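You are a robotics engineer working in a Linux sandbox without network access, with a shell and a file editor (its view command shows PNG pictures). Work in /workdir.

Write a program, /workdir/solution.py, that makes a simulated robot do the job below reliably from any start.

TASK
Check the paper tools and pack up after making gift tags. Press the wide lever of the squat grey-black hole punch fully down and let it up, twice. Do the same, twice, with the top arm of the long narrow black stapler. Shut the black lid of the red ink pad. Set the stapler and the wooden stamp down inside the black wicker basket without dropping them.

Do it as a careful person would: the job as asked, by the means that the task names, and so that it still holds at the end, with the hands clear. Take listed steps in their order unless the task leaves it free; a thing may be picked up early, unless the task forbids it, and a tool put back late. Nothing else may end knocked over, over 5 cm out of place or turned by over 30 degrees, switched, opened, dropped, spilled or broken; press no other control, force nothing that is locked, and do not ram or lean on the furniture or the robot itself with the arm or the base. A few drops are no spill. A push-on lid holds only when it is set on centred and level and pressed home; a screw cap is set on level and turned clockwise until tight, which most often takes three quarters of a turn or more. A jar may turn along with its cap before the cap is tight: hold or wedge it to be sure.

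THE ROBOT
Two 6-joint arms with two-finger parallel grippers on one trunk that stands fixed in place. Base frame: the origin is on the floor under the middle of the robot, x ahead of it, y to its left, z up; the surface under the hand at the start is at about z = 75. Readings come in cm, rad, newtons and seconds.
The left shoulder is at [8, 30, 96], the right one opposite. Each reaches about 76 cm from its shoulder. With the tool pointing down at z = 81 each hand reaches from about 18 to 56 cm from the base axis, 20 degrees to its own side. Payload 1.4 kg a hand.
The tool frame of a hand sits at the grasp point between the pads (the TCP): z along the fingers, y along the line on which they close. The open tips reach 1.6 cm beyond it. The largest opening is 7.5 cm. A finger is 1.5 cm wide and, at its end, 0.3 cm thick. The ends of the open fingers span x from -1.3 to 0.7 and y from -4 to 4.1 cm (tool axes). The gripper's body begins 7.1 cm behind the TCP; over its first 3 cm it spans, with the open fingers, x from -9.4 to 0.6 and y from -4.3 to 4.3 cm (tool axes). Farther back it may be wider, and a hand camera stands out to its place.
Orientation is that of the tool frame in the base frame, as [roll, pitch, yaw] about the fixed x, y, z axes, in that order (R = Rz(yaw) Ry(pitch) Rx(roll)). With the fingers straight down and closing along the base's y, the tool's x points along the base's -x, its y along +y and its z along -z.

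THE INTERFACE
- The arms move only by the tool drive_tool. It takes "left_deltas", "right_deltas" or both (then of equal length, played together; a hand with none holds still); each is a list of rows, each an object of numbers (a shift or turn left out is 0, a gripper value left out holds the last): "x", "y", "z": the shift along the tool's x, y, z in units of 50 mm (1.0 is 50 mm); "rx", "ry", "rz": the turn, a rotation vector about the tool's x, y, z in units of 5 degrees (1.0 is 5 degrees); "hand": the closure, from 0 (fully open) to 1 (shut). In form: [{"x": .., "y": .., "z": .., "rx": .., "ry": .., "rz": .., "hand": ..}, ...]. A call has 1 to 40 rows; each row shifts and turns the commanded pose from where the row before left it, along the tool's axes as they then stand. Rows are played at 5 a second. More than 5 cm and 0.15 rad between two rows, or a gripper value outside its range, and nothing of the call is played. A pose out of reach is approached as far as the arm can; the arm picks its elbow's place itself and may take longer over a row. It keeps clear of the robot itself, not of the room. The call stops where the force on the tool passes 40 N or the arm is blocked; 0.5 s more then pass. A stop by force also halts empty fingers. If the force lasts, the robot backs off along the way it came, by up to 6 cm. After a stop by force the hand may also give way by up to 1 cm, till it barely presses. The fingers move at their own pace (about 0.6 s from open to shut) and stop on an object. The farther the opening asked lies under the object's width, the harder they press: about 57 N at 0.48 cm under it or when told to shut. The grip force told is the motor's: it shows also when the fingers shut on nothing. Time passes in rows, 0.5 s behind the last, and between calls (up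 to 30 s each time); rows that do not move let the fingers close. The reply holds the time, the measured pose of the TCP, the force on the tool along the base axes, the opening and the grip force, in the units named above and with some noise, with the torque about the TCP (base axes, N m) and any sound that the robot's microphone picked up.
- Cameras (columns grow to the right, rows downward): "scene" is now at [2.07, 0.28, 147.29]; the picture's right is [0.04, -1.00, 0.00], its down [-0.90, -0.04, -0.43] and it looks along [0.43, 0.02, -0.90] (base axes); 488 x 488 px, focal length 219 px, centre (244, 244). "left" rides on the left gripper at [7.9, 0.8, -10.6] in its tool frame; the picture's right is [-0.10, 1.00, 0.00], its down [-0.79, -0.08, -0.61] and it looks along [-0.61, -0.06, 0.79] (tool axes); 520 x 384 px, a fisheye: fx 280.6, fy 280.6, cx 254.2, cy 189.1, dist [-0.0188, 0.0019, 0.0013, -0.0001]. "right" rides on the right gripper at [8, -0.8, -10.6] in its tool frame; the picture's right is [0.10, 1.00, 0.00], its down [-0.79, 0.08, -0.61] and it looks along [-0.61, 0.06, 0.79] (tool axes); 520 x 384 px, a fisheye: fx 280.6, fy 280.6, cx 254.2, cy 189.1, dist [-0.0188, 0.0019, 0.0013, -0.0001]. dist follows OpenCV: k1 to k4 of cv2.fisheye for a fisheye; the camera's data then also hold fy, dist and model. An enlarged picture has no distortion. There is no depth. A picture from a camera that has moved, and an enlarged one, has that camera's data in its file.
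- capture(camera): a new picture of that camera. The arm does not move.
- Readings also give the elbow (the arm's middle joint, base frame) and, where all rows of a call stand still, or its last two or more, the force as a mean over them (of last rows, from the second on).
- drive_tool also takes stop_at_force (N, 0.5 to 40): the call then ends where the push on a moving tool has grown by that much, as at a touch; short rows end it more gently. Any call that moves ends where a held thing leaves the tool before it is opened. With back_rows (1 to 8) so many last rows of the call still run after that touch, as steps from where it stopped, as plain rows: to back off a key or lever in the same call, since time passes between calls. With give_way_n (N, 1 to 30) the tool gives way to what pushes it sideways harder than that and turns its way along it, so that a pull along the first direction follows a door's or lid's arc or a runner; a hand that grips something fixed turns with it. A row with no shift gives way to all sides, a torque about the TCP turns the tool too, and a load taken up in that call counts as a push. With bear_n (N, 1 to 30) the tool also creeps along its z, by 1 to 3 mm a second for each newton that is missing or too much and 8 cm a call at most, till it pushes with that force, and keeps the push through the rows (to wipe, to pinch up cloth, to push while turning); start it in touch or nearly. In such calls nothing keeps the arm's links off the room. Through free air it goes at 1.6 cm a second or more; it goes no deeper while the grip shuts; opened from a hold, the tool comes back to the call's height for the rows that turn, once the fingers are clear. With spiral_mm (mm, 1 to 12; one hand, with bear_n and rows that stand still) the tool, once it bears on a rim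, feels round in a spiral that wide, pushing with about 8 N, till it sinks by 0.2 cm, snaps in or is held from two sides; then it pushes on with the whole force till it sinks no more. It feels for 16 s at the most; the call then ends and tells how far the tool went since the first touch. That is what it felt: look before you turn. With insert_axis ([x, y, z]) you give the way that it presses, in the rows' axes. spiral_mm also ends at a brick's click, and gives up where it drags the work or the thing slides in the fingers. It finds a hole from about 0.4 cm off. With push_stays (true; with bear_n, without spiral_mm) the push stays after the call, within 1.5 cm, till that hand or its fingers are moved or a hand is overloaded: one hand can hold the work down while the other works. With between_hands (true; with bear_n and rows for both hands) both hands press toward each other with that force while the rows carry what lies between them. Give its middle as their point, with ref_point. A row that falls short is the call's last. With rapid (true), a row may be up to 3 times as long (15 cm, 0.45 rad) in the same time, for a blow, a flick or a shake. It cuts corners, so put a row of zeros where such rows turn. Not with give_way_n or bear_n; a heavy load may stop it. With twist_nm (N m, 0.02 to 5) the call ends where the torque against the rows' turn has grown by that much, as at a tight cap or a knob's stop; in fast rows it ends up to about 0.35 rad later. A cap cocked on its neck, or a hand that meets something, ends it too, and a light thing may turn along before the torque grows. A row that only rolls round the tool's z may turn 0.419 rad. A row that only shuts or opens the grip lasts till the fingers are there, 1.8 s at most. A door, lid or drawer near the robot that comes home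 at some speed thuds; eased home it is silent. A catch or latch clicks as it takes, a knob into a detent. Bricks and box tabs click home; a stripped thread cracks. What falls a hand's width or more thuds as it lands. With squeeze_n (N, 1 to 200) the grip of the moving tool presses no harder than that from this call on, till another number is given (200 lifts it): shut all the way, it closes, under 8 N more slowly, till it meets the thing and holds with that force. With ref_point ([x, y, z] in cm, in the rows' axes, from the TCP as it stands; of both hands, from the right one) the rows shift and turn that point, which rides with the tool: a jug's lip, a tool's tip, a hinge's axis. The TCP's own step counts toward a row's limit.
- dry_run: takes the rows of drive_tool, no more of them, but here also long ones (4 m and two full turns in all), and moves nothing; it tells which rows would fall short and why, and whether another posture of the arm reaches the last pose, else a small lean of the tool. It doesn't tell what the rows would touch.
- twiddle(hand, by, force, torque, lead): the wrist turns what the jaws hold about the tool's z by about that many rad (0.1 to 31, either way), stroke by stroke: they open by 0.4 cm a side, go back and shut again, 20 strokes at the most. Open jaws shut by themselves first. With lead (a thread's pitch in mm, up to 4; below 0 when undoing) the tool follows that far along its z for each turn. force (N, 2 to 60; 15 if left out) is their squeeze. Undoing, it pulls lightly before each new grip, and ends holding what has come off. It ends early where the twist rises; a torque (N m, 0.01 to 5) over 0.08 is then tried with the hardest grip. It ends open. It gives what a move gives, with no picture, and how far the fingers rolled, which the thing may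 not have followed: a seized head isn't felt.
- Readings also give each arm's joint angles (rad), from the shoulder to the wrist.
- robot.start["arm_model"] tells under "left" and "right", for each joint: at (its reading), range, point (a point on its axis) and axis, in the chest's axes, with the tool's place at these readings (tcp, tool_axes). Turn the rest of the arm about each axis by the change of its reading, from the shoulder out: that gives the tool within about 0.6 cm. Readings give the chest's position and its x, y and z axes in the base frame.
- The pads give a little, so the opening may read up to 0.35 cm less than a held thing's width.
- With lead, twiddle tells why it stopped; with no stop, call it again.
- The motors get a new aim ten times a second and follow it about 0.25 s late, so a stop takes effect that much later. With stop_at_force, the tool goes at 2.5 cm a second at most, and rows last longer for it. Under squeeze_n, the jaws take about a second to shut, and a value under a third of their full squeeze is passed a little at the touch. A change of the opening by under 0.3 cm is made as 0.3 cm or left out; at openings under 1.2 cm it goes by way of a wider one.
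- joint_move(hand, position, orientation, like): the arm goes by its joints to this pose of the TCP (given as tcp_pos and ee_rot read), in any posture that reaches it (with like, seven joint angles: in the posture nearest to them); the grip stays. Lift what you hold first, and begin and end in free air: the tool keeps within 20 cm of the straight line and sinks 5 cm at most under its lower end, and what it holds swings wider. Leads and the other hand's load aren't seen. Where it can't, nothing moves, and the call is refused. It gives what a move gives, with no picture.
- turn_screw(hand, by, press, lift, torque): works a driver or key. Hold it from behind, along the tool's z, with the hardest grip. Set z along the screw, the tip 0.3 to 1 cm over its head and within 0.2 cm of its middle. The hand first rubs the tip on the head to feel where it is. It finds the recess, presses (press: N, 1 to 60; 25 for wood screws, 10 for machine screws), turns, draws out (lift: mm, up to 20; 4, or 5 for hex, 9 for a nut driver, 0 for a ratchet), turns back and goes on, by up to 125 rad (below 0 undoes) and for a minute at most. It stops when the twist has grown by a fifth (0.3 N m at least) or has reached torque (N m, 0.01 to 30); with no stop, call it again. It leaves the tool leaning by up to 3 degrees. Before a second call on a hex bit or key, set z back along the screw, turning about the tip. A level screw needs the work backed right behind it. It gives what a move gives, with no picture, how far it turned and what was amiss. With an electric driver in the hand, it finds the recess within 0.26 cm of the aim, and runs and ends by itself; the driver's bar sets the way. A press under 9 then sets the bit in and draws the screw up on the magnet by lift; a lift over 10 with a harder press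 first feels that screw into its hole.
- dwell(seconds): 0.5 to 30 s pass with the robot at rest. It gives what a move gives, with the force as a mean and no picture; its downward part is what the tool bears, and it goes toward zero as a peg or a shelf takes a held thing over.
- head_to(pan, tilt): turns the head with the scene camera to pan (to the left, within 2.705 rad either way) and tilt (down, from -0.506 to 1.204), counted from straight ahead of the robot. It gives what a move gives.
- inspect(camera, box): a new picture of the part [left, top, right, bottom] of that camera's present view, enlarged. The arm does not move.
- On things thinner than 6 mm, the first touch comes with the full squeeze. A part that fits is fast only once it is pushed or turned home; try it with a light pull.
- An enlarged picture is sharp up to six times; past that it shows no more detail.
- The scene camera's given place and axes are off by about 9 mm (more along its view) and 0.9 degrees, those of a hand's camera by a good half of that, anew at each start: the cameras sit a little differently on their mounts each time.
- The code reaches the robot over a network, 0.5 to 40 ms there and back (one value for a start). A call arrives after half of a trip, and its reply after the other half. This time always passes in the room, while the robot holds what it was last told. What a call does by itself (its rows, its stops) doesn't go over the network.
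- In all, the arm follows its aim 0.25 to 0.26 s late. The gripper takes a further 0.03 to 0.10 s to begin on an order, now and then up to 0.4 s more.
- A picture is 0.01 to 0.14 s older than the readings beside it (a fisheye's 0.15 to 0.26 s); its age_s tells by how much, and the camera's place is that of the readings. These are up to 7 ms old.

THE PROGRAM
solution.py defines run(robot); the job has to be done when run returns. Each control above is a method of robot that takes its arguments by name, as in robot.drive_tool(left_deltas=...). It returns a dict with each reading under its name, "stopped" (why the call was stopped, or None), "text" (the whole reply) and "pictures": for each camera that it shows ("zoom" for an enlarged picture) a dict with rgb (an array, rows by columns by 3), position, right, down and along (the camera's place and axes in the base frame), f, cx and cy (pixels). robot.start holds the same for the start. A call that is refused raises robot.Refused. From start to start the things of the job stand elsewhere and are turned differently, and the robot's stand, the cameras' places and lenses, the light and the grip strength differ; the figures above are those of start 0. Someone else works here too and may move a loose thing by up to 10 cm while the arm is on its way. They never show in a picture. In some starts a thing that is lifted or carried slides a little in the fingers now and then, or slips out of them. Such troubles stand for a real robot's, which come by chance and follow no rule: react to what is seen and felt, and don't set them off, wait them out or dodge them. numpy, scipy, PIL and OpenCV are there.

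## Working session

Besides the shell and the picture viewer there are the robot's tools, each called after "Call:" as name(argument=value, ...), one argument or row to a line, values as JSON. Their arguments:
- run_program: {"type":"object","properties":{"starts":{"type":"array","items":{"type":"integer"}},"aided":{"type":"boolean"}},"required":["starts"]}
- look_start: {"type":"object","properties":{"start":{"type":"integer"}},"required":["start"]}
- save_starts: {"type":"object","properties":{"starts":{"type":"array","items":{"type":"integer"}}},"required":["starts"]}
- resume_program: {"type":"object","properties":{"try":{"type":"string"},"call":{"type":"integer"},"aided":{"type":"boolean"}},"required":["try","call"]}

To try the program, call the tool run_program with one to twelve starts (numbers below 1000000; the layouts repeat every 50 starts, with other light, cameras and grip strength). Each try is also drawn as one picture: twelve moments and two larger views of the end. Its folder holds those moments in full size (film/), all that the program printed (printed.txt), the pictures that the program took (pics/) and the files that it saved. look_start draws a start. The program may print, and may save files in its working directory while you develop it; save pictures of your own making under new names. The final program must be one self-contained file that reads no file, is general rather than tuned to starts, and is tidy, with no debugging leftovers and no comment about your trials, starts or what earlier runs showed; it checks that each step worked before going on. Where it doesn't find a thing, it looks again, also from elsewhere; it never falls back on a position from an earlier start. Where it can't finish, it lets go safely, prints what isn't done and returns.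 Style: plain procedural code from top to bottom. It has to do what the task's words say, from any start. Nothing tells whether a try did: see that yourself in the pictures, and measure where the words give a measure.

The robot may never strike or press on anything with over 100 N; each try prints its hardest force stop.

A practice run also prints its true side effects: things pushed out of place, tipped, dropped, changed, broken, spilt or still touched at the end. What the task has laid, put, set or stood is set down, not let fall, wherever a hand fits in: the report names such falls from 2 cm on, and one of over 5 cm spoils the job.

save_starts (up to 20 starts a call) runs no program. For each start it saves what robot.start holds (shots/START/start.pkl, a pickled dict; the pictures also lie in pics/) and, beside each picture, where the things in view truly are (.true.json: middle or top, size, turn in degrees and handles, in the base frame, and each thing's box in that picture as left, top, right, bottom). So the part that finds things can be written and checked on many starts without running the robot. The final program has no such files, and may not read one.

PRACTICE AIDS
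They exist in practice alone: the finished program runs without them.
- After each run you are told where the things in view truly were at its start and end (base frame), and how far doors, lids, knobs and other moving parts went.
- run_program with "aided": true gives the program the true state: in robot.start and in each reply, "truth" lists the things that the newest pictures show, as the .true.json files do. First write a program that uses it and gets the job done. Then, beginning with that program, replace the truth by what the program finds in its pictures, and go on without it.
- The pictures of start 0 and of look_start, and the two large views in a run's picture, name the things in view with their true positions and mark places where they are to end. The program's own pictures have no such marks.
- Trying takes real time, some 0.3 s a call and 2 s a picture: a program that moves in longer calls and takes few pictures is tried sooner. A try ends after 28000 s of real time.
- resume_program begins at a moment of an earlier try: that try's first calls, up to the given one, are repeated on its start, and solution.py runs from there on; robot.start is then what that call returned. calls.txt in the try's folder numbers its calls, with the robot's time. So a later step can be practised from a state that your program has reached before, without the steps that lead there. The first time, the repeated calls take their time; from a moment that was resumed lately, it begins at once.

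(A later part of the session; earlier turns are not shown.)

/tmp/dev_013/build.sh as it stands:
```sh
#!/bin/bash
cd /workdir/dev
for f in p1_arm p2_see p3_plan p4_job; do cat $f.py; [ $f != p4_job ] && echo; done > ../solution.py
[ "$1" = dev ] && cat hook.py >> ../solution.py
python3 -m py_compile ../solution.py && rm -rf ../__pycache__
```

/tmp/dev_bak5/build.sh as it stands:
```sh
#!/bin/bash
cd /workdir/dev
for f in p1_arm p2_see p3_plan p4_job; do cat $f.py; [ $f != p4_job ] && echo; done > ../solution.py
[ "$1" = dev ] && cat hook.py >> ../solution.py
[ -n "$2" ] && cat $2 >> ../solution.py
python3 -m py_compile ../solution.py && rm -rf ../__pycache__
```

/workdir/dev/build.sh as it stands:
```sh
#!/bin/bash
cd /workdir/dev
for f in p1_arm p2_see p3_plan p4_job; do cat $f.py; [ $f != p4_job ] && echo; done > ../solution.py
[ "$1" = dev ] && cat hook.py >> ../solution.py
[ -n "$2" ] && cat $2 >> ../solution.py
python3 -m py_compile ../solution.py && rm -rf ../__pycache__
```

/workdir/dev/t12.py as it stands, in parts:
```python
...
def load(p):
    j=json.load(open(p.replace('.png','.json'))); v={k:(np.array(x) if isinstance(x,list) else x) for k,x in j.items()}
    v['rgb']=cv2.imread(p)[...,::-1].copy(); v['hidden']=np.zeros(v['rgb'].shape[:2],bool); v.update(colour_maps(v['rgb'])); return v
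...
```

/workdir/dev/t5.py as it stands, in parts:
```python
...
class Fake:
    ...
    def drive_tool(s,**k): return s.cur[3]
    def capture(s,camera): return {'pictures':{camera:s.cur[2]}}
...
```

View /workdir/runs/034_start201/film/09_392s.png

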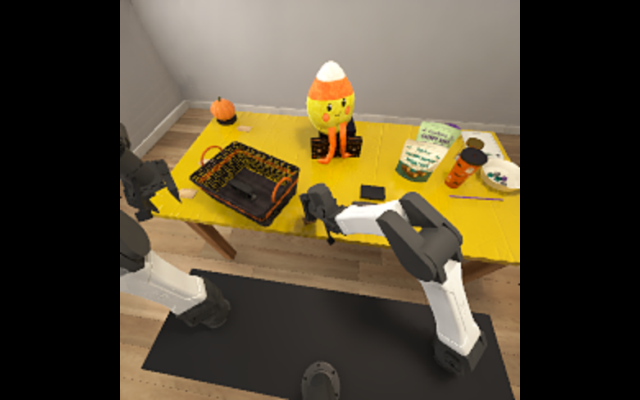

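```bash
cd /workdir; cp solution.py dev/solution_034_dev.py; cat > solution.py <<'E'
import numpy as np
def run(robot):
    s = robot.start
    print({k: s[k] for k in s if k.startswith("right")})
    for t in s.get("truth") or []:
        if "stamp" in t["name"]: print(t)
    p = robot.capture(camera="right")
E
python3 - <<'E'
import pickle,numpy as np
v,pose,th,T=pickle.load(open('/workdir/runs/034_start201/c168.pkl','rb'))
print(pose[0], th['pos'], th['rest'], T['centre'])
E
```

```text
[66.53 -0.72 84.48] [69.44830132 -0.6738591  76.72850738] 0.0 [70.1, -1.7, 78.6]
```

Call:
resume_program(
  try="034_start201",
  call=172,
  aided=true,
)

```text
start 201: the program ran to its end; ended at 362 s after 1 calls; force stops 0; side effects: none; picture: runs/035_start201/film.png
truly, at the start (base frame, cm): hole punch lever middle [48.0, -10.0, 80.8], turned to -0.0 degrees (shut 0.0, open 16.0); stapler arm middle [57.8, 8.6, 79.1], turned to -0.0 degrees (shut 0.0, open 9.0); ink pad lid middle [66.9, -14.0, 79.4], turned to 100.0 degrees (shut 0.0, open 180.0); stapler middle [57.7, 8.6, 76.6], turned 20.0 degrees; boo basket middle [54.1, 39.1, 84.6], turned 69.0 degrees; boo stamp middle [70.1, -1.7, 78.6], turned 71.0 degrees; hole punch middle [47.0, -10.0, 76.9], turned 90.0 degrees; ink pad middle [62.0, -14.0, 75.7], turned -90.0 degrees; pouch of peanut butter cups middle [75.5, -32.5, 84.7], turned -112.0 degrees; tumbler lid middle [73.5, -51.5, 92.0], turned -80.0 degrees; halloween tumbler middle [73.5, -51.5, 83.6], turned -80.0 degrees; straw middle [65.8, -60.0, 75.4], turned -87.0 degrees
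truly, at the end (base frame, cm): hole punch lever middle [48.0, -10.0, 80.8], turned to -0.0 degrees (shut 0.0, open 16.0); stapler arm middle [53.9, 43.9, 79.7], turned to -0.0 degrees (shut 0.0, open 9.0); ink pad lid middle [61.8, -14.1, 76.7], turned to -0.0 degrees (shut 0.0, open 180.0); stapler middle [53.8, 43.8, 77.2], turned 65.0 degrees; boo basket middle [54.2, 39.2, 84.6], turned 69.0 degrees; boo stamp middle [70.1, -1.7, 78.6], turned 71.0 degrees; black bath bomb box middle [84.8, 5.2, 80.4], turned -79.0 degrees; ink pad middle [61.8, -14.1, 75.7], turned -90.0 degrees; bath bomb box flap middle [87.3, -7.2, 80.3], turned to 0.0 degrees (shut 0.0, open 150.0); hole punch middle [47.0, -10.0, 76.9], turned 90.0 degrees; navy box lid middle [95.6, 6.6, 86.2], turned -78.0 degrees; candy corn plush toy middle [85.3, 9.2, 89.4]; pouch of peanut butter cups middle [75.5, -32.5, 84.7], turned -112.0 degrees; wooden gift tag middle [50.0, 70.0, 75.2], turned -90.0 degrees
truly, parts that move: hole punch lever turns from 0 (shut) to 16 (open) degrees: -0 at the start, -0 to 16 on the way, -0 at the end; stapler arm turns from 0 (shut) to 9 (open) degrees: -0 at the start, -0 to 9 on the way, -0 at the end; ink pad lid turns from 0 (shut) to 180 (open) degrees: 100 at the start, -0 to 100 on the way, -0 at the end; bath bomb box flap turns from 0 (shut) to 150 (open) degrees: 0 at the start, 0 to 0 on the way, 0 at the end
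{'right_tcp_pos': [70.29, -0.4, 84.27], 'right_ee_rot': [2.763, 1.042, 2.712], 'right_ft_force': [-7.8, -4.8, 0.6], 'right_ft_torque': [0.07, -0.07, -0.04], 'right_gripper_width': 6.29, 'right_gripper_force': 0.1, 'right_joint angles': [0.506, 1.328, 0.0, 0.586, 0.201, 2.012, 0.466], 'right_elbow': [30.2, -16.6, 102.29], "right joints allow a turn about the tool's z of": [1.571, -0.349]}
{'name': 'boo stamp', 'centre': [70.1, -1.7, 78.6], 'size': [5.2, 3.2, 7.2], 'yaw': 71.0, 'tilt': 0, 'foot_top_z': [75.0, 82.2]}
```

```bash
cd /workdir; cat > solution.py <<'E'
import numpy as np
from scipy.spatial.transform import Rotation
def run(robot):
    s = robot.start
    print(s["text"][:600])
    def go(dz):
        nonlocal s
        R = Rotation.from_euler("xyz", s["right_ee_rot"]).as_matrix()
        v = np.array([0,0,dz]) @ R / 5
        s = robot.drive_tool(right_deltas=[dict(x=v[0],y=v[1],z=v[2]),{"z":0.0}])
        print(dz, s["right_tcp_pos"], s["right_ft_force"], s["right_joint angles"], s["stopped"])
    for dz in (-.7,-.7,-.7,.7,.7,.7,.7,.7,.7,.7,.7,.7): go(dz)
E
ls runs/035_start201/pics
```

```text
206_right.json
206_right.png
```

Call:
resume_program(
  try="034_start201",
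  call=172,
)

```text
start 201: the program ran to its end; ended at 373 s after 12 calls; force stops 0; side effects: none; picture: runs/036_start201/film.png
truly, at the start (base frame, cm): hole punch lever middle [48.0, -10.0, 80.8], turned to -0.0 degrees (shut 0.0, open 16.0); stapler arm middle [57.8, 8.6, 79.1], turned to -0.0 degrees (shut 0.0, open 9.0); ink pad lid middle [66.9, -14.0, 79.4], turned to 100.0 degrees (shut 0.0, open 180.0); stapler middle [57.7, 8.6, 76.6], turned 20.0 degrees; boo basket middle [54.1, 39.1, 84.6], turned 69.0 degrees; boo stamp middle [70.1, -1.7, 78.6], turned 71.0 degrees; hole punch middle [47.0, -10.0, 76.9], turned 90.0 degrees; ink pad middle [62.0, -14.0, 75.7], turned -90.0 degrees; pouch of peanut butter cups middle [75.5, -32.5, 84.7], turned -112.0 degrees; tumbler lid middle [73.5, -51.5, 92.0], turned -80.0 degrees; halloween tumbler middle [73.5, -51.5, 83.6], turned -80.0 degrees; straw middle [65.8, -60.0, 75.4], turned -87.0 degrees
truly, at the end (base frame, cm): hole punch lever middle [48.0, -10.0, 80.8], turned to -0.0 degrees (shut 0.0, open 16.0); stapler arm middle [53.9, 43.9, 79.7], turned to -0.0 degrees (shut 0.0, open 9.0); ink pad lid middle [61.8, -14.1, 76.7], turned to -0.0 degrees (shut 0.0, open 180.0); stapler middle [53.8, 43.8, 77.2], turned 65.0 degrees; boo basket middle [54.2, 39.2, 84.6], turned 69.0 degrees; boo stamp middle [70.1, -1.7, 78.6], turned 71.0 degrees; black bath bomb box middle [84.8, 5.2, 80.4], turned -79.0 degrees; ink pad middle [61.8, -14.1, 75.7], turned -90.0 degrees; bath bomb box flap middle [87.3, -7.2, 80.3], turned to 0.0 degrees (shut 0.0, open 150.0); hole punch middle [47.0, -10.0, 76.9], turned 90.0 degrees; navy box lid middle [95.6, 6.6, 86.2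], turned -78.0 degrees; candy corn plush toy middle [85.3, 9.2, 89.4]; navy gift box middle [95.6, 6.6, 81.6], turned -78.0 degrees; pouch of peanut butter cups middle [75.5, -32.5, 84.7], turned -112.0 degrees; wooden gift tag middle [50.0, 70.0, 75.2], turned -90.0 degrees
truly, parts that move: hole punch lever turns from 0 (shut) to 16 (open) degrees: -0 at the start, -0 to -0 on the way, -0 at the end; stapler arm turns from 0 (shut) to 9 (open) degrees: -0 at the start, -0 to -0 on the way, -0 at the end; ink pad lid turns from 0 (shut) to 180 (open) degrees: 100 at the start, -0 to 100 on the way, -0 at the end; bath bomb box flap turns from 0 (shut) to 150 (open) degrees: 0 at the start, 0 to 0 on the way, 0 at the end
t: 362.1
left_tcp_pos: [29.01, 48.97, 101.09]
left_ee_rot: [3.135, 0.201, -2.438]
left_ft_force: [2.1, 0.6, 0.7]
left_ft_torque: [0.07, 0.02, 0.06]
left_gripper_width: 5.81
left_gripper_force: 0.1
left_joint angles: [-0.686, 0.087, 0.0, 1.595, 1.257, 1.581, 0.016]
left_elbow: [9.31, 32.69, 122.3]
right_tcp_pos: [70.29, -0.4, 84.27]
right_ee_rot: [2.763, 1.042, 2.712]
right_ft_force: [-7.8, -4.8, 0.6]
right_ft_torque: [0.07, -0.07, -0.04]
right_gripper_width: 6.29
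right_gripper_force: 0.1
right_joint angles: [0.506, 1.328, 0.0, 0.586, 0.201, 2.012, 0.466]
right_elbow: [30.2, -16.6, 102.29]
righ
-0.7 [70.11, -0.53, 83.23] [3.1, 1.7, 0.5] [0.506, 1.337, 0.0, 0.599, 0.194, 2.012, 0.466] None
-0.7 [70.06, -0.51, 82.61] [-2.7, -0.8, 1.2] [0.506, 1.342, 0.0, 0.616, 0.171, 2.012, 0.466] None
-0.7 [70.05, -0.52, 82.25] [-1.6, -0.9, 2.9] [0.506, 1.346, 0.0, 0.623, 0.159, 2.012, 0.466] None
0.7 [70.1, -0.55, 82.4] [-14.7, -8.7, 2.8] [0.506, 1.344, 0.0, 0.621, 0.162, 2.011, 0.466] None
0.7 [70.12, -0.49, 82.9] [9.0, 4.6, -1.5] [0.506, 1.347, 0.0, 0.592, 0.192, 2.011, 0.466] None
0.7 [69.87, -0.54, 82.73] [-12.8, -6.7, 0.7] [0.508, 1.344, 0.0, 0.599, 0.204, 2.012, 0.466] None
0.7 [70.01, -0.57, 83.49] [-1.8, -0.7, -0.5] [0.506, 1.339, 0.0, 0.579, 0.223, 2.011, 0.466] None
0.7 [69.86, -0.58, 83.43] [6.0, 3.9, -2.5] [0.508, 1.339, 0.0, 0.574, 0.236, 2.011, 0.466] None
0.7 [69.88, -0.56, 84.44] [4.7, 2.3, -1.5] [0.508, 1.328, 0.0, 0.555, 0.265, 2.011, 0.466] None
0.7 [69.9, -0.57, 85.42] [-3.5, -0.8, -1.2] [0.506, 1.318, 0.0, 0.541, 0.286, 2.011, 0.466] None
0.7 [70.23, -0.47, 87.69] [-12.6, -7.2, -0.9] [0.506, 1.304, 0.0, 0.499, 0.318, 2.011, 0.466] None
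0.7 [70.08, -0.6, 87.87] [-8.5, -4.4, 0.2] [0.506, 1.3, 0.0, 0.489, 0.34, 2.011, 0.466] None
```

```bash
cd /workdir; cat runs/0{2[5-8],3[0-4]}_start*/log.txt 2>/dev/null | grep ' lower ' | sed -E 's/.*lower (True|False) \[([^]]*)\].*/\2/' | awk -F, '{print $3}' | sort -n | tr '\n' ' '; echo; cat runs/0{2[5-8],3[0-4]}_start*/log.txt 2>/dev/null | grep ' pick .*stamp True' | awk '{print $7}' | sort -n | tr '\n' ' '; echo;  cat runs/0{2[5-8],3[0-4]}_start*/log.txt 2>/dev/null | grep ' pick .*stapler True' | awk '{print $7}' | sort -n | tr '\n' ' '; ls dev
```

```text
-1.3 -1 -0.5 -0.5 -0.3 -0.3 -0.2 -0.2 -0.2 -0.1 -0.1 -0 -0 -0 -0 0 0 0 0 0 0.1 0.1 0.1 0.2 0.2 0.2 0.2 0.2 0.2 0.3 0.3 0.3 0.3 0.3 0.3 0.3 0.3 0.3 0.4 0.4 0.4 0.4 0.4 0.4 0.4 0.4 0.4 0.4 0.4 0.4 0.4 0.4 0.4 0.4 0.4 0.5 0.5 0.5 0.5 0.5 0.5 0.5 0.5 0.5 0.6 0.6 0.6 0.6 0.6 0.6 0.6 0.6 0.6 0.7 0.7 0.7 0.7 0.7 0.7 0.7 0.7 0.7 0.7 0.7 0.7 0.7 0.7 0.7 0.7 0.8 0.8 0.8 0.8 0.8 0.9 0.9 0.9 0.9 0.9 1 1 1 1 1.1 1.1 1.1 1.1 1.2 1.2 1.2 1.2 1.2 1.2 1.3 1.3 1.4 1.4 1.5 1.6 1.9 2.1 2.2 2.2 2.3 2.3 2.4 2.4 2.4 4.3 4.3 4.4 4.4 
2.45 2.54 2.59 2.6 2.6 2.6 2.61 2.62 2.62 2.62 2.62 2.64 2.64 2.64 2.65 2.66 2.68 2.68 2.68 2.68 2.69 2.69 2.69 2.69 2.69 2.7 2.7 2.7 2.7 2.7 2.7 2.7 2.7 2.71 2.72 2.72 2.72 2.72 2.72 2.72 2.72 2.72 2.72 2.73 2.73 2.73 2.73 2.73 2.73 2.73 2.74 2.74 2.74 2.74 2.74 2.74 2.75 2.75 2.75 2.75 2.76 2.76 2.76 2.77 2.77 2.77 2.77 2.79 2.79 
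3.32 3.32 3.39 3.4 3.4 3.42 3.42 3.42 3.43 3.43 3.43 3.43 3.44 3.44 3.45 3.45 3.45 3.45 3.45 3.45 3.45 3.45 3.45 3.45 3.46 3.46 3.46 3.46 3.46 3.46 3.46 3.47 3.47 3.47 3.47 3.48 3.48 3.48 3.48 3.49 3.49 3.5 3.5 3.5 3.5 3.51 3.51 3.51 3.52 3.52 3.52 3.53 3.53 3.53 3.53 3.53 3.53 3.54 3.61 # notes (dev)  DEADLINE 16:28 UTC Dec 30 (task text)
base.py
build.sh
dig.sh
e1.py
e2.py
e3.py
e4.py
e5.py
fingerfit.py
hook.py
inj_block.py
inj_drop.py
inj_hold.py
m0.png
m1.png
m2.png
mont.py
p1_arm.py
p2_see.py
p3_plan.py
p4_job.py
shapefit.pkl
shapefit.py
sheet.py
solution_029.py
solution_034_dev.py
sum.sh
t1.py
t10.py
t11.py
t12.py
t13.py
t14.py
t15.py
t16.py
t17.py
t18.py
t19.py
t2.py
t20.py
t21.py
t3.py
t30.py
t31.py
t32.py
t33.py
t4.py
t5.py
t6.py
t7.py
t8.py
t9.py
v.png
v2.png
```

```bash
cd /workdir; cat dev/p2_see.py
```

```text
# ---------------------------------------------------------------- the things' shapes
# A shape is a list of convex parts, each given by its corners. The origin is under the
# middle of the foot. x points to the punch's grip, the stapler's hinge, the pad's hinge.

LID_HINGE, LID_LENGTH, LID_THICK = np.array([3.6, 0.0, 1.0]), 6.95, 0.8
BASKET_FOOT, BASKET_RIM, BASKET_HEIGHT, BASKET_FLOOR = np.array([16.3, 11.2]), np.array([18.4, 13.4]), 14.2, 0.6


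def slab(x_from, x_to, half_width, radius, *heights):
    """A rectangle with round corners at each of the heights."""
    return np.array([[x + way * radius * np.cos(a), side * (half_width - radius + radius * np.sin(a)), z]
                     for x, way in ((x_to - radius, 1), (x_from + radius, -1)) for side in (1, -1)
                     for a in np.radians([0, 30, 60, 90]) for z in heights])


def rings(*radius_and_height):
    """Level circles round the z axis."""
    return np.array([[r * np.cos(a), r * np.sin(a), z] for r, z in radius_and_height
                     for a in np.radians(np.arange(0, 360, 20))])


def stapler_shape():
    arm = [[x, side * share * half, low + (top - low) * level]
           for x, half, low, top in [(-6.8, 0.8, 4.2, 5.3), (-6.2, 1.48, 4.4, 5.75), (-4.5, 1.67, 4.3, 5.9),
                                     (0, 1.77, 3.85, 5.6), (4, 1.66, 3.45, 4.85), (6.7, 1.56, 2.95, 4.15),
                                     (7.2, 1.0, 2.8, 3.7)]
           for side in (1, -1) for share, level in ((1, 0), (1, 0.55), (0.75, 0.9), (0.35, 1))]
    foot = np.vstack([slab(-7.5, 7.5, 1.9, 1.2, 0.15, 0.45), slab(-7.3, 7.3, 1.7, 1.2, 0.7)])
    return [foot, slab(3.8, 6.6, 1.3, 0.2, 0.5, 3.2), np.array(arm)]


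def punch_shape():
    cuts = [[[x + bulge * (1 - share ** 2), side * share * 5.3, top - drop] for side in (1, -1)
             for share, drop in ((1, 0.9), (1, 0.35), (0.8, 0.05), (0.45, 0), (0.15, 0))]
            for x, top, bulge in [(-2.95, 4.3, 0), (-0.7, 5.8, 0), (2.15, 6.9, 0), (4.3, 7.3, 0.3)]]
    foot = np.vstack([slab(-5.25, 5.25, 5.75, 1.05, 0.15, 1.05), slab(-5, 5, 5.5, 1.05, 1.4)])
    return [foot, slab(-4.5, -0.5, 5.0, 0.4, 1, 3.6)] + [np.array(a + b) for a, b in zip(cuts, cuts[1:])]


def pad_shape(lid_angle):
    tray = np.vstack([slab(-3.55, 3.55, 5.5, 0.4, 0.05, 1.0), slab(-3.1, 3.1, 5.05, 0.1, 1.35)])
    lid = slab(-LID_LENGTH, 0.05, 5.45, 0.4, 0, LID_THICK)
    return [tray, lid @ about(1, lid_angle).T + LID_HINGE]


def stamp_shape():
    knob = rings((0.62, 4.0), (1.42, 5.7), (1.41, 6.3), (1.32, 6.6), (1.08, 6.87), (0.7, 7.08), (0.25, 7.2))
    return [slab(-2.6, 2.6, 1.6, 0.15, 0.2, 1.6), rings((0.62, 1.6), (0.62, 4.2)), knob]


def basket_shape():
    return [np.vstack([slab(-16.4, 16.4, 11.35, 2.1, 0.2), slab(-18.4, 18.4, 13.4, 2.35, 13.0, 13.8),
                       slab(-17.9, 17.9, 12.9, 2.35, BASKET_HEIGHT)])]


def finger_shape(width):
    """Both fingers as the hand's camera sees them, in tool axes."""
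    sections = [(1.56, 0.4, -0.5, 0.16, 0.27), (0.99, 0.58, -0.46, -0.03, 0.29), (-1.44, 0.68, -2.27, -0.03, 0.63),
                (-4.47, 0.64, -5.79, 0.31, 1.92), (-6.01, 0.72, -9.0, 0.3, 2.43)]
    parts = []
    for side in (1, -1):
        cuts = [[[x, side * (width / 2 + y), z]
                 for x, y in ((near, inner), (near, outer), (far, inner), (far, inner + 0.15))]
                for z, near, far, inner, outer in sections]
        parts += [np.array(a + b) for a, b in zip(cuts, cuts[1:])]
    return parts


SHAPES = {BASKET: basket_shape(), PAD: pad_shape(np.radians(100)), PUNCH: punch_shape(),
          STAPLER: stapler_shape(), STAMP: stamp_shape()}
COLOURS = {BASKET: ["weave"], STAMP: ["wood", "pale"], **dict.fromkeys((PAD, PUNCH, STAPLER), ["solid", "dark"])}
COLOURS_IN_BASKET = {STAMP: ["wood", "grey"], STAPLER: ["grey"]}

# Ways to rest on the table: the rotation and the origin's height. The first is upright.
UPRIGHT = (np.eye(3), 0.0)
RESTS = {STAPLER: [UPRIGHT, (about(0, np.pi / 2), 1.9), (about(0, -np.pi / 2), 1.9)],
         STAMP: [UPRIGHT, (about(0, np.radians(92)), 1.65), (about(1, np.radians(104)), 2.9)]}


def new_thing(name, x, y, yaw, rest=UPRIGHT):
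    """A thing on the table. Its slack tells how loosely the model follows the real outline."""
    return {"name": name, "shape": SHAPES[name], "colours": COLOURS[name], "slack": 2.5 if name == BASKET else 1,
            "pos": np.array([x, y, TABLE + rest[1]]), "rot": about(2, yaw) @ rest[0], "rest": rest[1], "level": TABLE}


def with_lid(pad, angle):
    return dict(pad, shape=pad_shape(angle), lid=angle)


def resting_at(thing, level):
    return dict(thing, pos=np.r_[thing["pos"][:2], level + thing["rest"]])


def parts_of(thing):
    return [part @ thing["rot"].T + thing["pos"] for part in thing["shape"]]


def expected_on(thing, level):
    """The thing as it is looked for on the table or on the basket's floor."""
    colours = COLOURS if level == TABLE else COLOURS_IN_BASKET
    return dict(resting_at(thing, level), level=level, colours=colours[thing["name"]])


def middle_of(thing):
    corners = np.vstack(thing["shape"])
    return thing["pos"] + thing["rot"] @ (corners.min(0) + corners.max(0)) / 2


def top_of(thing):
    corners = np.vstack(parts_of(thing))
    return corners[corners[:, 2] > corners[:, 2].max() - 1].mean(0)


def shifted(thing, x, y, yaw):
    """A copy of the thing, slid over the table and turned about its middle."""
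    middle, spin = middle_of(thing), about(2, yaw)
    return dict(thing, pos=middle + spin @ (thing["pos"] - middle) + [x, y, 0], rot=spin @ thing["rot"])


def is_upright(thing):
    return thing["rot"][2, 2] > 0.9


# ---------------------------------------------------------------- pictures

def project(view, points):
    """Pixel places of points in the base frame."""
    offset = points - view["position"]
    x, y, z = offset @ view["right"], offset @ view["down"], offset @ view["along"]
    if view.get("model") == "fisheye":
        aside = np.hypot(x, y) + 1e-9
        angle = np.arctan2(aside, z)
        scale = angle * np.polyval(np.r_[view["dist"][::-1], 1], angle ** 2) / aside
    else:
        scale = 1 / np.maximum(z, 1e-3)
    return np.stack([view["cx"] + view["f"] * scale * x, view["cy"] + view.get("fy", view["f"]) * scale * y], -1)


def sample(image, pixels, outside=np.nan):
    return map_coordinates(image, [pixels[..., 1], pixels[..., 0]], order=1, cval=outside)


def pixels_per_cm(view, point):
    return view["f"] / np.linalg.norm(point - view["position"], axis=-1)


def corrected(view, error, pivot):
    """The view with its camera turned by error[3:] about the pivot and shifted by error[:3]."""
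    spin = turn(error[3:])
    return dict(view, position=pivot + spin @ (view["position"] - pivot) + error[:3],
                right=spin @ view["right"], down=spin @ view["down"], along=spin @ view["along"])


def colour_maps(rgb):
    """How much each pixel is yellow cloth, wood, wood paler than orange, red ink, dark, wicker,
    or anything solid but wood."""
    image = cv2.GaussianBlur(rgb.astype(np.float32), (0, 0), 0.7)
    red, green, blue = np.moveaxis(image, -1, 0)
    hue = np.degrees(np.arctan2(1.732 * (green - blue), 2 * red - green - blue))
    bright = image.max(2)
    chroma = bright - image.min(2)
    saturation = chroma / (bright + 8)
    # Overexposed wood turns as yellow as the cloth, but stays paler.
    glaring_wood = np.minimum.reduce([ramp(red, 225, 245), ramp(green - blue, 150, 120), ramp(hue, 54, 50)])
    plain_cloth = (hue > 40) & (hue < 70) & (saturation > 0.5) & (bright > 90) & (bright < 248)
    hue -= np.clip(np.median(hue[plain_cloth]), 46, 54) if plain_cloth.sum() > 500 else 49
    redder = np.maximum(ramp(hue, -6, -12), glaring_wood)
    yellow = np.minimum(red, green) - blue
    yellow_near = cv2.dilate(yellow, np.ones((5, 5), np.uint8))
    cloth = np.minimum.reduce([ramp(yellow / np.maximum(yellow_near, 1), 0.3, 0.7), ramp(saturation, 0.38, 0.5),
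                               1 - redder, ramp(hue, 26, 18), ramp(yellow, 18, 38)])
    wood = np.minimum.reduce([redder, ramp(hue, -28, -23), ramp(chroma, 28, 45), ramp(saturation, 0.24, 0.32)])
    solid = np.clip(1 - cloth - wood, 0, 1) * ramp(np.minimum(red, green), 200, 170)
    light = bright / np.percentile(bright, 90)
    dark = np.maximum(ramp(light, 0.7, 0.45) * (1 - cloth), ramp(light, 0.52, 0.34))
    return {"cloth": cloth, "wood": wood, "solid": solid, "dark": dark,
            "pale": wood * ramp((red - green) / (red + 8), 0.48, 0.4),
            "red": ramp(hue, -36, -41) * ramp(hue, -75, -65) * ramp(chroma, 40, 60),
            "weave": cv2.morphologyEx(np.minimum(solid + wood, 1), cv2.MORPH_CLOSE, np.ones((7, 7), np.uint8))}


def with_grey(view, basket):
    """The view with one more map: the stapler differs from the basket's purplish floor only by its grey tint."""
    red, green, blue = np.moveaxis(cv2.GaussianBlur(view["rgb"].astype(np.float32), (0, 0), 1.0), -1, 0)
    tint = (green - (red + blue) / 2) / (green + 10)
    floor = grid(np.arange(-14, 15), np.arange(-9, 10), [BASKET_FLOOR]) @ basket["rot"].T + basket["pos"]
    floor_tints = sample(np.where(view["hidden"], np.nan, tint), project(view, floor))
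    tint -= np.nanmedian(np.r_[floor_tints, 0])
    return dict(view, grey=ramp(tint, 0.012, 0.036) * ramp(tint, 0.15, 0.1))


def silhouette(view, parts, margin):
    """A mask of what convex parts cover in the picture, grown by the margin in cm."""
    mask = np.zeros(view["rgb"].shape[:2], np.uint8)
    for part in parts:
        if ((part - view["position"]) @ view["along"]).min() > 1:
            hull = cv2.convexHull(np.clip(project(view, part), -3000, 3000).round().astype(np.int32))
            cv2.fillConvexPoly(mask, hull, 1)
            cv2.polylines(mask, [hull], True, 1, int(2 * margin * pixels_per_cm(view, part.mean(0))) + 1)
    return mask > 0


def own_hand_mask(view, pos, rot, width):
    """Where a hand's camera sees its own gripper, or nothing at all."""
    body = [grid([x, x - 3.3], [y, y + 3.7], [-6, -9]) for x in (0.6, -2.7, -6) for y in (-7.4, -3.7, 0, 3.7)]
    heels = [grid([0.7, -6], [side * (width / 2 + 0.4), side * (width / 2 + 2.9)], [-4.6, -6]) for side in (1, -1)]
    mask = silhouette(view, [part @ rot.T + pos for part in finger_shape(width) + body + heels], 0.3)
    rows, columns = np.indices(mask.shape)
    return mask | (np.hypot(columns - view["cx"], rows - view["cy"]) > 0.97 * view["f"])


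def robot_mask(job, view):
    """Where the arms stand in a picture from the head."""
    mask = np.zeros(view["rgb"].shape[:2], np.uint8)
    for hand in HANDS:
        pos, rot = pose_of(job, hand)
        balls = np.vstack([hand_points(opening_of(job, hand)), job["load"][hand]])
        centres, radii = arm_points(hand, pos[None], rot[None], balls)
        upper_arm = np.linspace(SLEW_AXIS[hand], links_for(hand, joints_for(hand, pos, rot))[0], 8)
        for centre, radius in zip(np.vstack([centres[0], upper_arm]), np.r_[radii, [5.0] * 8]):
            depth = (centre - view["position"]) @ view["along"]
            if depth > 5:
                place = np.clip(project(view, centre), -5000, 5000).astype(int).tolist()
                cv2.circle(mask, place, int((radius + 1.8) * view["f"] / depth), 1, -1)
    return mask > 0


def head_view(job, points, margin):
    """An enlarged picture from the head that holds the points, with a margin in cm."""
    whole = job["head_picture"]
    places = project(whole, points)
    half = np.ptp(places, axis=0).max() / 2 + margin * pixels_per_cm(whole, points.mean(0))
    middle = (places.min(0) + places.max(0)) / 2
    size = np.array(whole["rgb"].shape[1::-1])
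    box = np.r_[np.clip(middle - half, 0, size - 12), np.clip(middle + half, 12, size)].astype(int).tolist()
    view = job["robot"].inspect(camera="scene", box=box)["pictures"]["zoom"]
    view = dict(view, position=view["position"] + job["head_error"])
    return dict(view, hidden=robot_mask(job, view), **colour_maps(view["rgb"]))


# ---------------------------------------------------------------- fitting shapes to pictures

def outline(thing, eye, count):
    """Points on the thing's outline as seen from the eye, with their outward directions."""
    parts = parts_of(thing)
    sight = middle_of(thing) - eye
    distance = np.linalg.norm(sight)
    across = unit(np.cross(sight, [0.01, 1, 0.02]))
    axes = np.array([across, np.cross(sight / distance, across), sight / distance ** 2])
    flat = [(part - eye) @ axes.T for part in parts]
    flat = [corners[:, :2] / np.maximum(corners[:, 2:], 0.05) for corners in flat]
    hulls = [cv2.convexHull(corners.astype(np.float32), returnPoints=False)[:, 0] for corners in flat]
    step = cv2.arcLength(cv2.convexHull(np.vstack(flat).astype(np.float32)), True) / count
    points, normals = [], []
    for index, (part, corners, hull) in enumerate(zip(parts, flat, hulls)):
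        sides = corners[np.roll(hull, -1)] - corners[hull]
        marks = np.r_[0, np.cumsum(np.linalg.norm(sides, axis=1))]
        along = np.arange(step / 2, marks[-1], step)
        side = np.searchsorted(marks, along, "right") - 1
        share = ((along - marks[side]) / np.diff(marks)[side])[:, None]
        normal = unit(sides[side][:, ::-1] * [1, -1])
        beside = corners[hull[side]] + share * sides[side] + 0.25 * normal
        free = np.ones(len(along), bool)
        for other in range(len(parts)):
            if other != index:
                rim = flat[other][hulls[other]]
                edge, offset = np.roll(rim, -1, 0) - rim, beside[:, None] - rim
                free &= (edge[:, 0] * offset[..., 1] - edge[:, 1] * offset[..., 0] < 0).any(1)
        points.append((part[hull[side]] * (1 - share) + part[np.roll(hull, -1)[side]] * share)[free])
        normals.append(normal[free] @ axes[:2])
    return np.vstack(points), np.vstack(normals)


def colour_of(view, thing):
    """The maps in which the thing stands out, with NaN wherever the view is blocked."""
    return [np.where(view["hidden"], np.nan, view[colour]).astype(np.float32) for colour in thing["colours"]]


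def likeness(view, colour, thing, shifts, band, count=70):
    """For each shift of the thing, how well its colour ends at its outline (0 to 1), within band cm."""
    points, normals = outline(thing, view["position"], count)
    inside, outside = (project(view, points + side * band * normals + shifts[:, None]) for side in (-1, 1))
    contrast = [sample(image, inside) * (1 - 0.7 * np.nan_to_num(sample(image, outside), nan=0.5)) for image in colour]
    return np.nan_to_num(np.max(contrast, 0), nan=0.4).mean(1)


def edge_gaps(view, colour, points, normals, reach):
    """Per outline point: pixels outward to the nearest edge, if one was found, if the place is in sight,
    and how the gap closes when the point shifts."""
    places = project(view, points)
    outward = unit(project(view, points + 0.05 * normals) - places)
    steps = np.arange(-reach - 3, reach + 3.01, 0.5)
< truncated lines 294-333 >
...turn (found * np.exp(-(gaps / allowed) ** 2 / 2)).sum() / max(in_sight.sum(), 1), in_sight.mean()


def search_near(view, thing, distance, angle):
    """The best match for the thing within a distance and an angle of where it is thought to be."""
    colour = colour_of(view, thing)
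    steps = np.arange(-distance, distance + 0.01, 0.5)
    shifts = grid(steps, steps, [0])
    best = []
    for yaw in np.radians(np.arange(-angle, angle + 1, 5)):
        scores = likeness(view, colour, shifted(thing, 0, 0, yaw), shifts, 0.45)
        scores -= 0.03 * np.linalg.norm(shifts, axis=1) / distance + 0.05 * min(abs(yaw), 0.3)
        best.append((scores.max(), *shifts[scores.argmax(), :2], yaw))
    return shifted(thing, *max(best)[1:])


def search_table(job, view, thing):
    """The best matches for a thing anywhere on the table, in any direction, best first."""
    colour = colour_of(view, thing)
    big = thing["name"] == BASKET
    step, band = (1.6, 1.3) if big else (0.5, 0.4) if thing["name"] == STAMP else (0.8, 0.65)
    middle = middle_of(thing)
    spots = grid(np.arange(22, 86, step), np.arange(-56, 66, step), [middle[2]])
    spots = spots[table_room(job, spots) > -1]
    patch = int(pixels_per_cm(view, spots.mean(0)) * (8 if big else 1.5)) + 1
    key, least = (view["red"], 0.1) if thing.get("lid") else (np.nan_to_num(colour[0]), 0.45)
    spots = spots[sample(cv2.blur(key, (patch, patch)), project(view, spots), 0) > least]
    tiles = np.unique(np.floor(spots / 20), axis=0, return_inverse=True)[1].ravel()
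    matches = []
    for tile in np.unique(tiles):
        here = spots[tiles == tile]
        for yaw in np.radians(np.arange(0, 180, 6) if big else np.arange(0, 360, 10)):
            trial = shifted(thing, *(here.mean(0) - middle)[:2], yaw)
            scores = likeness(view, colour, trial, here - here.mean(0), band)
            matches.append((scores.max(), *(here[scores.argmax()] - middle)[:2], yaw))
    best = []
    for match in sorted(matches, reverse=True):
        if len(best) < 3 and all(np.hypot(match[1] - m[1], match[2] - m[2]) > 4 for m in best):
            best.append(match)
    return [(score, shifted(thing, x, y, yaw)) for score, x, y, yaw in best]


# ---------------------------------------------------------------- keeping track of the table

ROOM_ORIGIN, ROOM_SIZE = np.array([5.0, -75.0, TABLE]), (100, 151, 46)  # a grid of 1 cm cells


def table_room(job, points):
    """How far points lie inside the table's edge."""
    return map_coordinates(job["table"], np.moveaxis((points - ROOM_ORIGIN)[..., :2], -1, 0), order=1, mode="nearest")


def floor_cells():
    """The grid's lowest layer of cells, as points."""
    return (grid(np.arange(ROOM_SIZE[0]), np.arange(ROOM_SIZE[1]), [0]) + ROOM_ORIGIN).reshape(*ROOM_SIZE[:2], 3)


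def map_table(job):
    """Find the cloth-covered top in the head's whole picture."""
    view = job["head_picture"]
    cloth = sample(colour_maps(view["rgb"])["cloth"], project(view, floor_cells()), 0) > 0.7
    cloth = cv2.morphologyEx(cloth.astype(np.uint8), cv2.MORPH_OPEN, np.ones((3, 3), np.uint8))
    top = np.zeros(cloth.shape, np.uint8)
    if cloth.any():
        cv2.fillConvexPoly(top, cv2.convexHull(cv2.findNonZero(cloth)), 1)
    job["table"] = distance_transform_edt(top) - distance_transform_edt(1 - top)


def map_clutter(job, view):
    """Distances to whatever else stands on the table, taken to be as tall as it looks."""
    other = (view["solid"] + view["wood"] > 0.6) & ~view["hidden"]
    for thing in job["things"].values():
        other &= ~silhouette(view, parts_of(thing), 6.0 if thing["name"] == BASKET else 1.2)
    other = cv2.morphologyEx(other.astype(np.float32), cv2.MORPH_OPEN, np.ones((5, 5), np.uint8))
    other = cv2.dilate(other, np.ones((3, 3), np.uint8))
    cells = floor_cells()
    standing, height = job["table"] > 3, np.zeros(ROOM_SIZE[:2])
    for level in range(9):
        standing &= sample(other, project(view, cells + level * UP), 0) > 0.5
        height += standing
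    height[standing] = 40
    filled = np.arange(ROOM_SIZE[2]) < height[..., None]
    filled[-1, -1, 0] = True
    job["clutter"] = distance_transform_edt(~filled).astype(np.float32) - 0.5
    job["clutter_origin"] = ROOM_ORIGIN - job["head_error"]


def without(view, things):
    """The view with these things counted as blocking it."""
    hidden = view["hidden"].copy()
    for thing in things:
        hidden |= silhouette(view, parts_of(thing), 0.3)
    return dict(view, hidden=hidden)


def ink_shown(view, pad):
    """The share of the pad's cushion that shows red."""
    ink = grid(np.linspace(-2.4, 2.4, 7), np.linspace(-4, 4, 7), [1.35]) @ pad["rot"].T + pad["pos"]
    return sample(view["red"], project(view, ink), 0).mean()


def merit(view, thing, tolerance=0.25):
    """How well a thing fits a view from the head; a pad has to show as much ink as its lid leaves bare."""
    score, in_sight = agreement(view, thing, tolerance)
    if thing["name"] == PAD:
        score *= 1 - ramp(abs(ink_shown(view, thing) - ramp(thing["lid"], 0.15, 0.7)), 0.3, 1)
    return score * ramp(in_sight, 0.2, 0.4)


def lid_fitted(view, pad):
    """The pad with the angle of its lid as it shows in the view."""
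    trials = [with_lid(pad, angle) for angle in np.radians(np.r_[0, 4:150:6])]
    trials = [refine(view, trial)[0] for trial in sorted(trials, key=lambda trial: -merit(view, trial, 0.4))[:4]]
    return max(trials, key=lambda trial: merit(view, trial, 0.15))


def fit_from_head(view, thing, distance, angle):
    """The best fit within a distance and an angle of where the thing is thought to be."""
    guess = search_near(view, thing, distance, angle)
    fits = [refine(view, shifted(guess, x, y, 0))[0] for x, y in ((0, 0), (0.6, 0), (-0.6, 0), (0, 0.6), (0, -0.6))]
    return max(fits, key=lambda fit: agreement(view, fit, 0.15)[0])


def level_head(job, view, basket):
    """The basket's size in the picture tells how high the head's camera really is. Gives the view put right."""
    fit, levelled, error = refine(view, fit_from_head(view, basket, 3.0, 10), (0, 0, 1.5, 0, 0, 0))
    if merit(levelled, fit) < 0.7:
        return view
    job["head_error"] = error[:3]
    return levelled


def inspected(job, thing, known):
    """Fit a thing, both ways round, to an enlarged picture from the head. Gives the merit and the thing."""
    view = without(head_view(job, np.vstack(parts_of(thing)), 5.0), known)
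    if thing["name"] == BASKET and not job["head_error"].any():
        view = level_head(job, view, thing)
    fits = [fit_from_head(view, shifted(thing, 0, 0, yaw), 3.0, 10) for yaw in (0, np.pi)]
    if thing["name"] == PAD:
        fits = [lid_fitted(view, fit) for fit in fits]
    best = fits[int(merit(view, fits[1], 0.15) > merit(view, fits[0], 0.15) + 0.02)]
    return merit(view, best), best


def ways_to_lie(name, level=TABLE):
    """The thing in each state in which it may be found, the likeliest first."""
    if name == PAD:
        return [with_lid(new_thing(PAD, 0, 0, 0), angle) for angle in np.radians([100, 0])]
    return [expected_on(new_thing(name, 0, 0, 0, rest), level) for rest in RESTS.get(name, [UPRIGHT])]


def best_match(job, view, starts, judge, best=(0, None)):
    """Search the view for each of the starts until the judge finds a match good. Gives the merit and the thing."""
    for start in starts:
        for likely, match in search_table(job, view, start) if best[0] < 0.75 else ():
            if likely > 0.55 and best[0] < 0.75:
                score, thing = judge(match)
                best = max(best, (score - 0.1 * (not is_upright(thing)), thing), key=lambda fit: fit[0])
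    return best


def discover(job, view, name, before=None, least=0.58):
    """Find a thing where it was before, else anywhere on the table, upright or fallen over. None if it isn't seen."""
    known = on_table(job)
    score, thing = best_match(job, without(view, known), ways_to_lie(name), lambda match: inspected(job, match, known),
                              inspected(job, before, known) if before else (0, None))
    return thing if score > least else None


def find_in_basket(job, name):
    """The thing on the basket's floor, or None."""
    basket = job["things"][BASKET]
    mouth = slab(-17, 17, 12, 2, BASKET_HEIGHT) @ basket["rot"].T + basket["pos"]
    view = head_view(job, mouth, 1.0)
    view = with_grey(dict(view, hidden=view["hidden"] | ~silhouette(view, [mouth], 0)), basket)

    def judge(match):
        fit = refine(view, match)[0]
        return merit(view, fit, 0.35) * (basket_depth(basket, middle_of(fit)) > 2), fit

    score, thing = best_match(job, view, ways_to_lie(name, TABLE + BASKET_FLOOR), judge)
    return thing if score > 0.5 else None


def locate(job, names):
    """Bring the places of these things up to date, from the head; those not found are forgotten.
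    Gives the view of the table."""
    view = head_view(job, grid([26, 84], [-46, 60], [TABLE]), 0)
    things, doubtful = job["things"], {}
    for name in names:
        doubtful[name] = expected_on(things.pop(name), TABLE) if name in things else None
        if doubtful[name]:
            clear = without(view, on_table(job))
            thing = fit_from_head(clear, doubtful[name], 1.5, 5)
            if merit(clear, thing) > 0.75:
                things[name] = thing
                del doubtful[name]
    for name, before in doubtful.items():
        thing = discover(job, view, name, before)
        if thing:
            things[name] = thing
    for name, (pos, rot, length) in job["packed"].items() if BASKET in things else ():
        axes = things[BASKET]["rot"] @ about(2, np.pi * (things[BASKET]["rot"][:, 0] @ length < 0))
        things[name] = dict(things[name], pos=things[BASKET]["pos"] + axes @ pos, rot=axes @ rot)
    return view


def on_table(job):
    return [thing for name, thing in job["things"].items() if name not in job["packed"]]


def note_packed(job, thing):
    """Remember how a thing lies in the basket, so that it can be moved along with it."""
    basket = job["things"][BASKET]
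    job["things"][thing["name"]] = thing
    job["packed"][thing["name"]] = ((thing["pos"] - basket["pos"]) @ basket["rot"], basket["rot"].T @ thing["rot"],
                                    basket["rot"][:, 0])


def camera_mount(view, pos, rot, width):
    """How well the open fingers' outline fits, and how far it shows the camera to sit off its given place."""
    fingers = {"shape": finger_shape(width), "colours": ["dark"], "slack": 1, "pos": pos, "rot": rot}
    steps = np.arange(-1.8, 1.81, 0.3)
    shifts = grid(steps, steps[2:-2], steps) @ rot.T
    shift = shifts[likeness(view, [view["dark"]], fingers, shifts, 0.2).argmax()]
    view = dict(view, position=view["position"] - shift, hidden=np.zeros(view["dark"].shape, bool))
    _, view, error = refine(view, fingers, (0.6, 0.6, 0.6, 0, 0, 0), (0, 0, 0))
    return agreement(view, fingers, 0.1)[0], rot.T @ (error[:3] - shift)


def hand_view(job, hand):
    """A picture from a hand's camera, taken once the arm has come to rest."""
    drive(job, hand, [STILL])
    view = job["robot"].capture(camera=hand)["pictures"][hand]
    view = dict(view, **colour_maps(view["rgb"]))
    pos, rot = pose_of(job, hand)
    width = opening_of(job, hand)
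    if width > WIDE_OPEN - 0.3:
        job["mount"][hand] = max(job["mount"][hand], camera_mount(view, pos, rot, width), key=lambda fit: fit[0])
    view["position"] = view["position"] + rot @ job["mount"][hand][1]
    view["hidden"] = own_hand_mask(view, pos, rot, width)
    return with_grey(view, job["things"][BASKET]) if BASKET in job["things"] else view


def fit_from_hand(view, thing, tool_rot):
    """Fit a thing near its expected place to a hand's view. A hand held out sideways sags below its
    reading, so the thing may seem to float. Gives the merit and the thing as placed for the readings."""
    thing, sag = resting_at(thing, thing["level"]), 0.55 + 0.9 * (1 - tool_rot[2, 2] ** 2)
    fits = []
    for drop in sag * np.array([-0.5, 0.3, 1.1, 1.9]):
        guess = search_near(dict(view, position=view["position"] - drop * UP), thing, 4.5, 15)
        fit, seen_from, error = refine(view, guess, (0, 0, sag, 0.07, 0.07, 0), error=(0, 0, -drop, 0, 0, 0))
        score, in_sight = agreement(seen_from, fit)
        score = score * ramp(in_sight, 0.3, 0.5) - 0.015 * (error[2] / sag) ** 2
        fits.append((score, resting_at(fit, thing["level"] - error[2])))
    return max(fits, key=lambda fit: fit[0])


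def sight_from_hand(job, hand, thing):
    """The thing as the hand's camera finds it, facing or lying another way if that fits better, or None."""
    view, rot, name = hand_view(job, hand), pose_of(job, hand)[1], thing["name"]
    score, seen = fit_from_hand(view, thing, rot)
    others = [shifted(thing, 0, 0, np.pi)] if score < 0.8 and name in (PUNCH, STAPLER) else []
    has_fallen = thing["level"] > TABLE or not is_upright(thing)
    for way in ways_to_lie(name, thing["level"]) if has_fallen and score < 0.8 else ():
        others.append(search_near(view, shifted(way, *(middle_of(thing) - middle_of(way))[:2], 0), 5.0, 180))
    fits = [(score + 0.08, seen)] + [fit_from_hand(view, other, rot) for other in others]
    score, seen = max(fits, key=lambda fit: fit[0])
    return seen if score > 0.58 else None


def last_look(job, hand, thing):
    """From close by: how far the thing lies from where it was seen, or None if it has been moved."""
    view, fits = hand_view(job, hand), []
    for distance in (1.0, 8.0):
        guess = search_near(view, thing, distance, 0)
        fit, seen_from, error = refine(view, guess, (0, 0, 0.4, 0.03, 0.03, 0), (1, 1, 0.05))
        score, in_sight = agreement(seen_from, fit, 0.3)
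        fits.append((score * ramp(in_sight, 0.1, 0.35), top_of(fit) - error[:3] - top_of(thing)))
    score, shift = max(fits, key=lambda fit: fit[0])
    return shift * ramp(score, 0.5, 1.0) if score > 0.45 and np.linalg.norm(shift) < 1.6 else None


def align_head(job, hand):
    """Shift the head's picture of the table to where this hand finds things: each arm errs in its own way."""
    shift = np.median(job["head_misses"][hand] or [job["head_error"]], axis=0) - job["head_error"]
    job["head_error"] = job["head_error"] + shift
    job["things"] = {name: dict(thing, pos=thing["pos"] + shift) for name, thing in job["things"].items()}


def learn_offset(job, hand, expected, seen):
    """A thing seen a little off its place, but not turned, shows the arm's error rather than a move.
    Looks from straight above tell it best."""
    miss = middle_of(seen) - middle_of(expected)
    unmoved = np.linalg.norm(miss) < 4.5 and abs(seen["rot"][:, 0] @ expected["rot"][:, 0]) > np.cos(0.17)
    if unmoved and (pose_of(job, hand)[1][2, 2] < -0.9 or not job["head_misses"][hand]):
        job["head_misses"][hand].append(job["head_error"] + miss * [1, 1, 0])
        align_head(job, hand)
```

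```bash
cd /workdir; cat > solution.py <<'E'
def run(robot):
    s = robot.start
    print(s["right_tcp_pos"], s["right_ft_force"], s["right_joint angles"])
E
```

```text
(no output)
```

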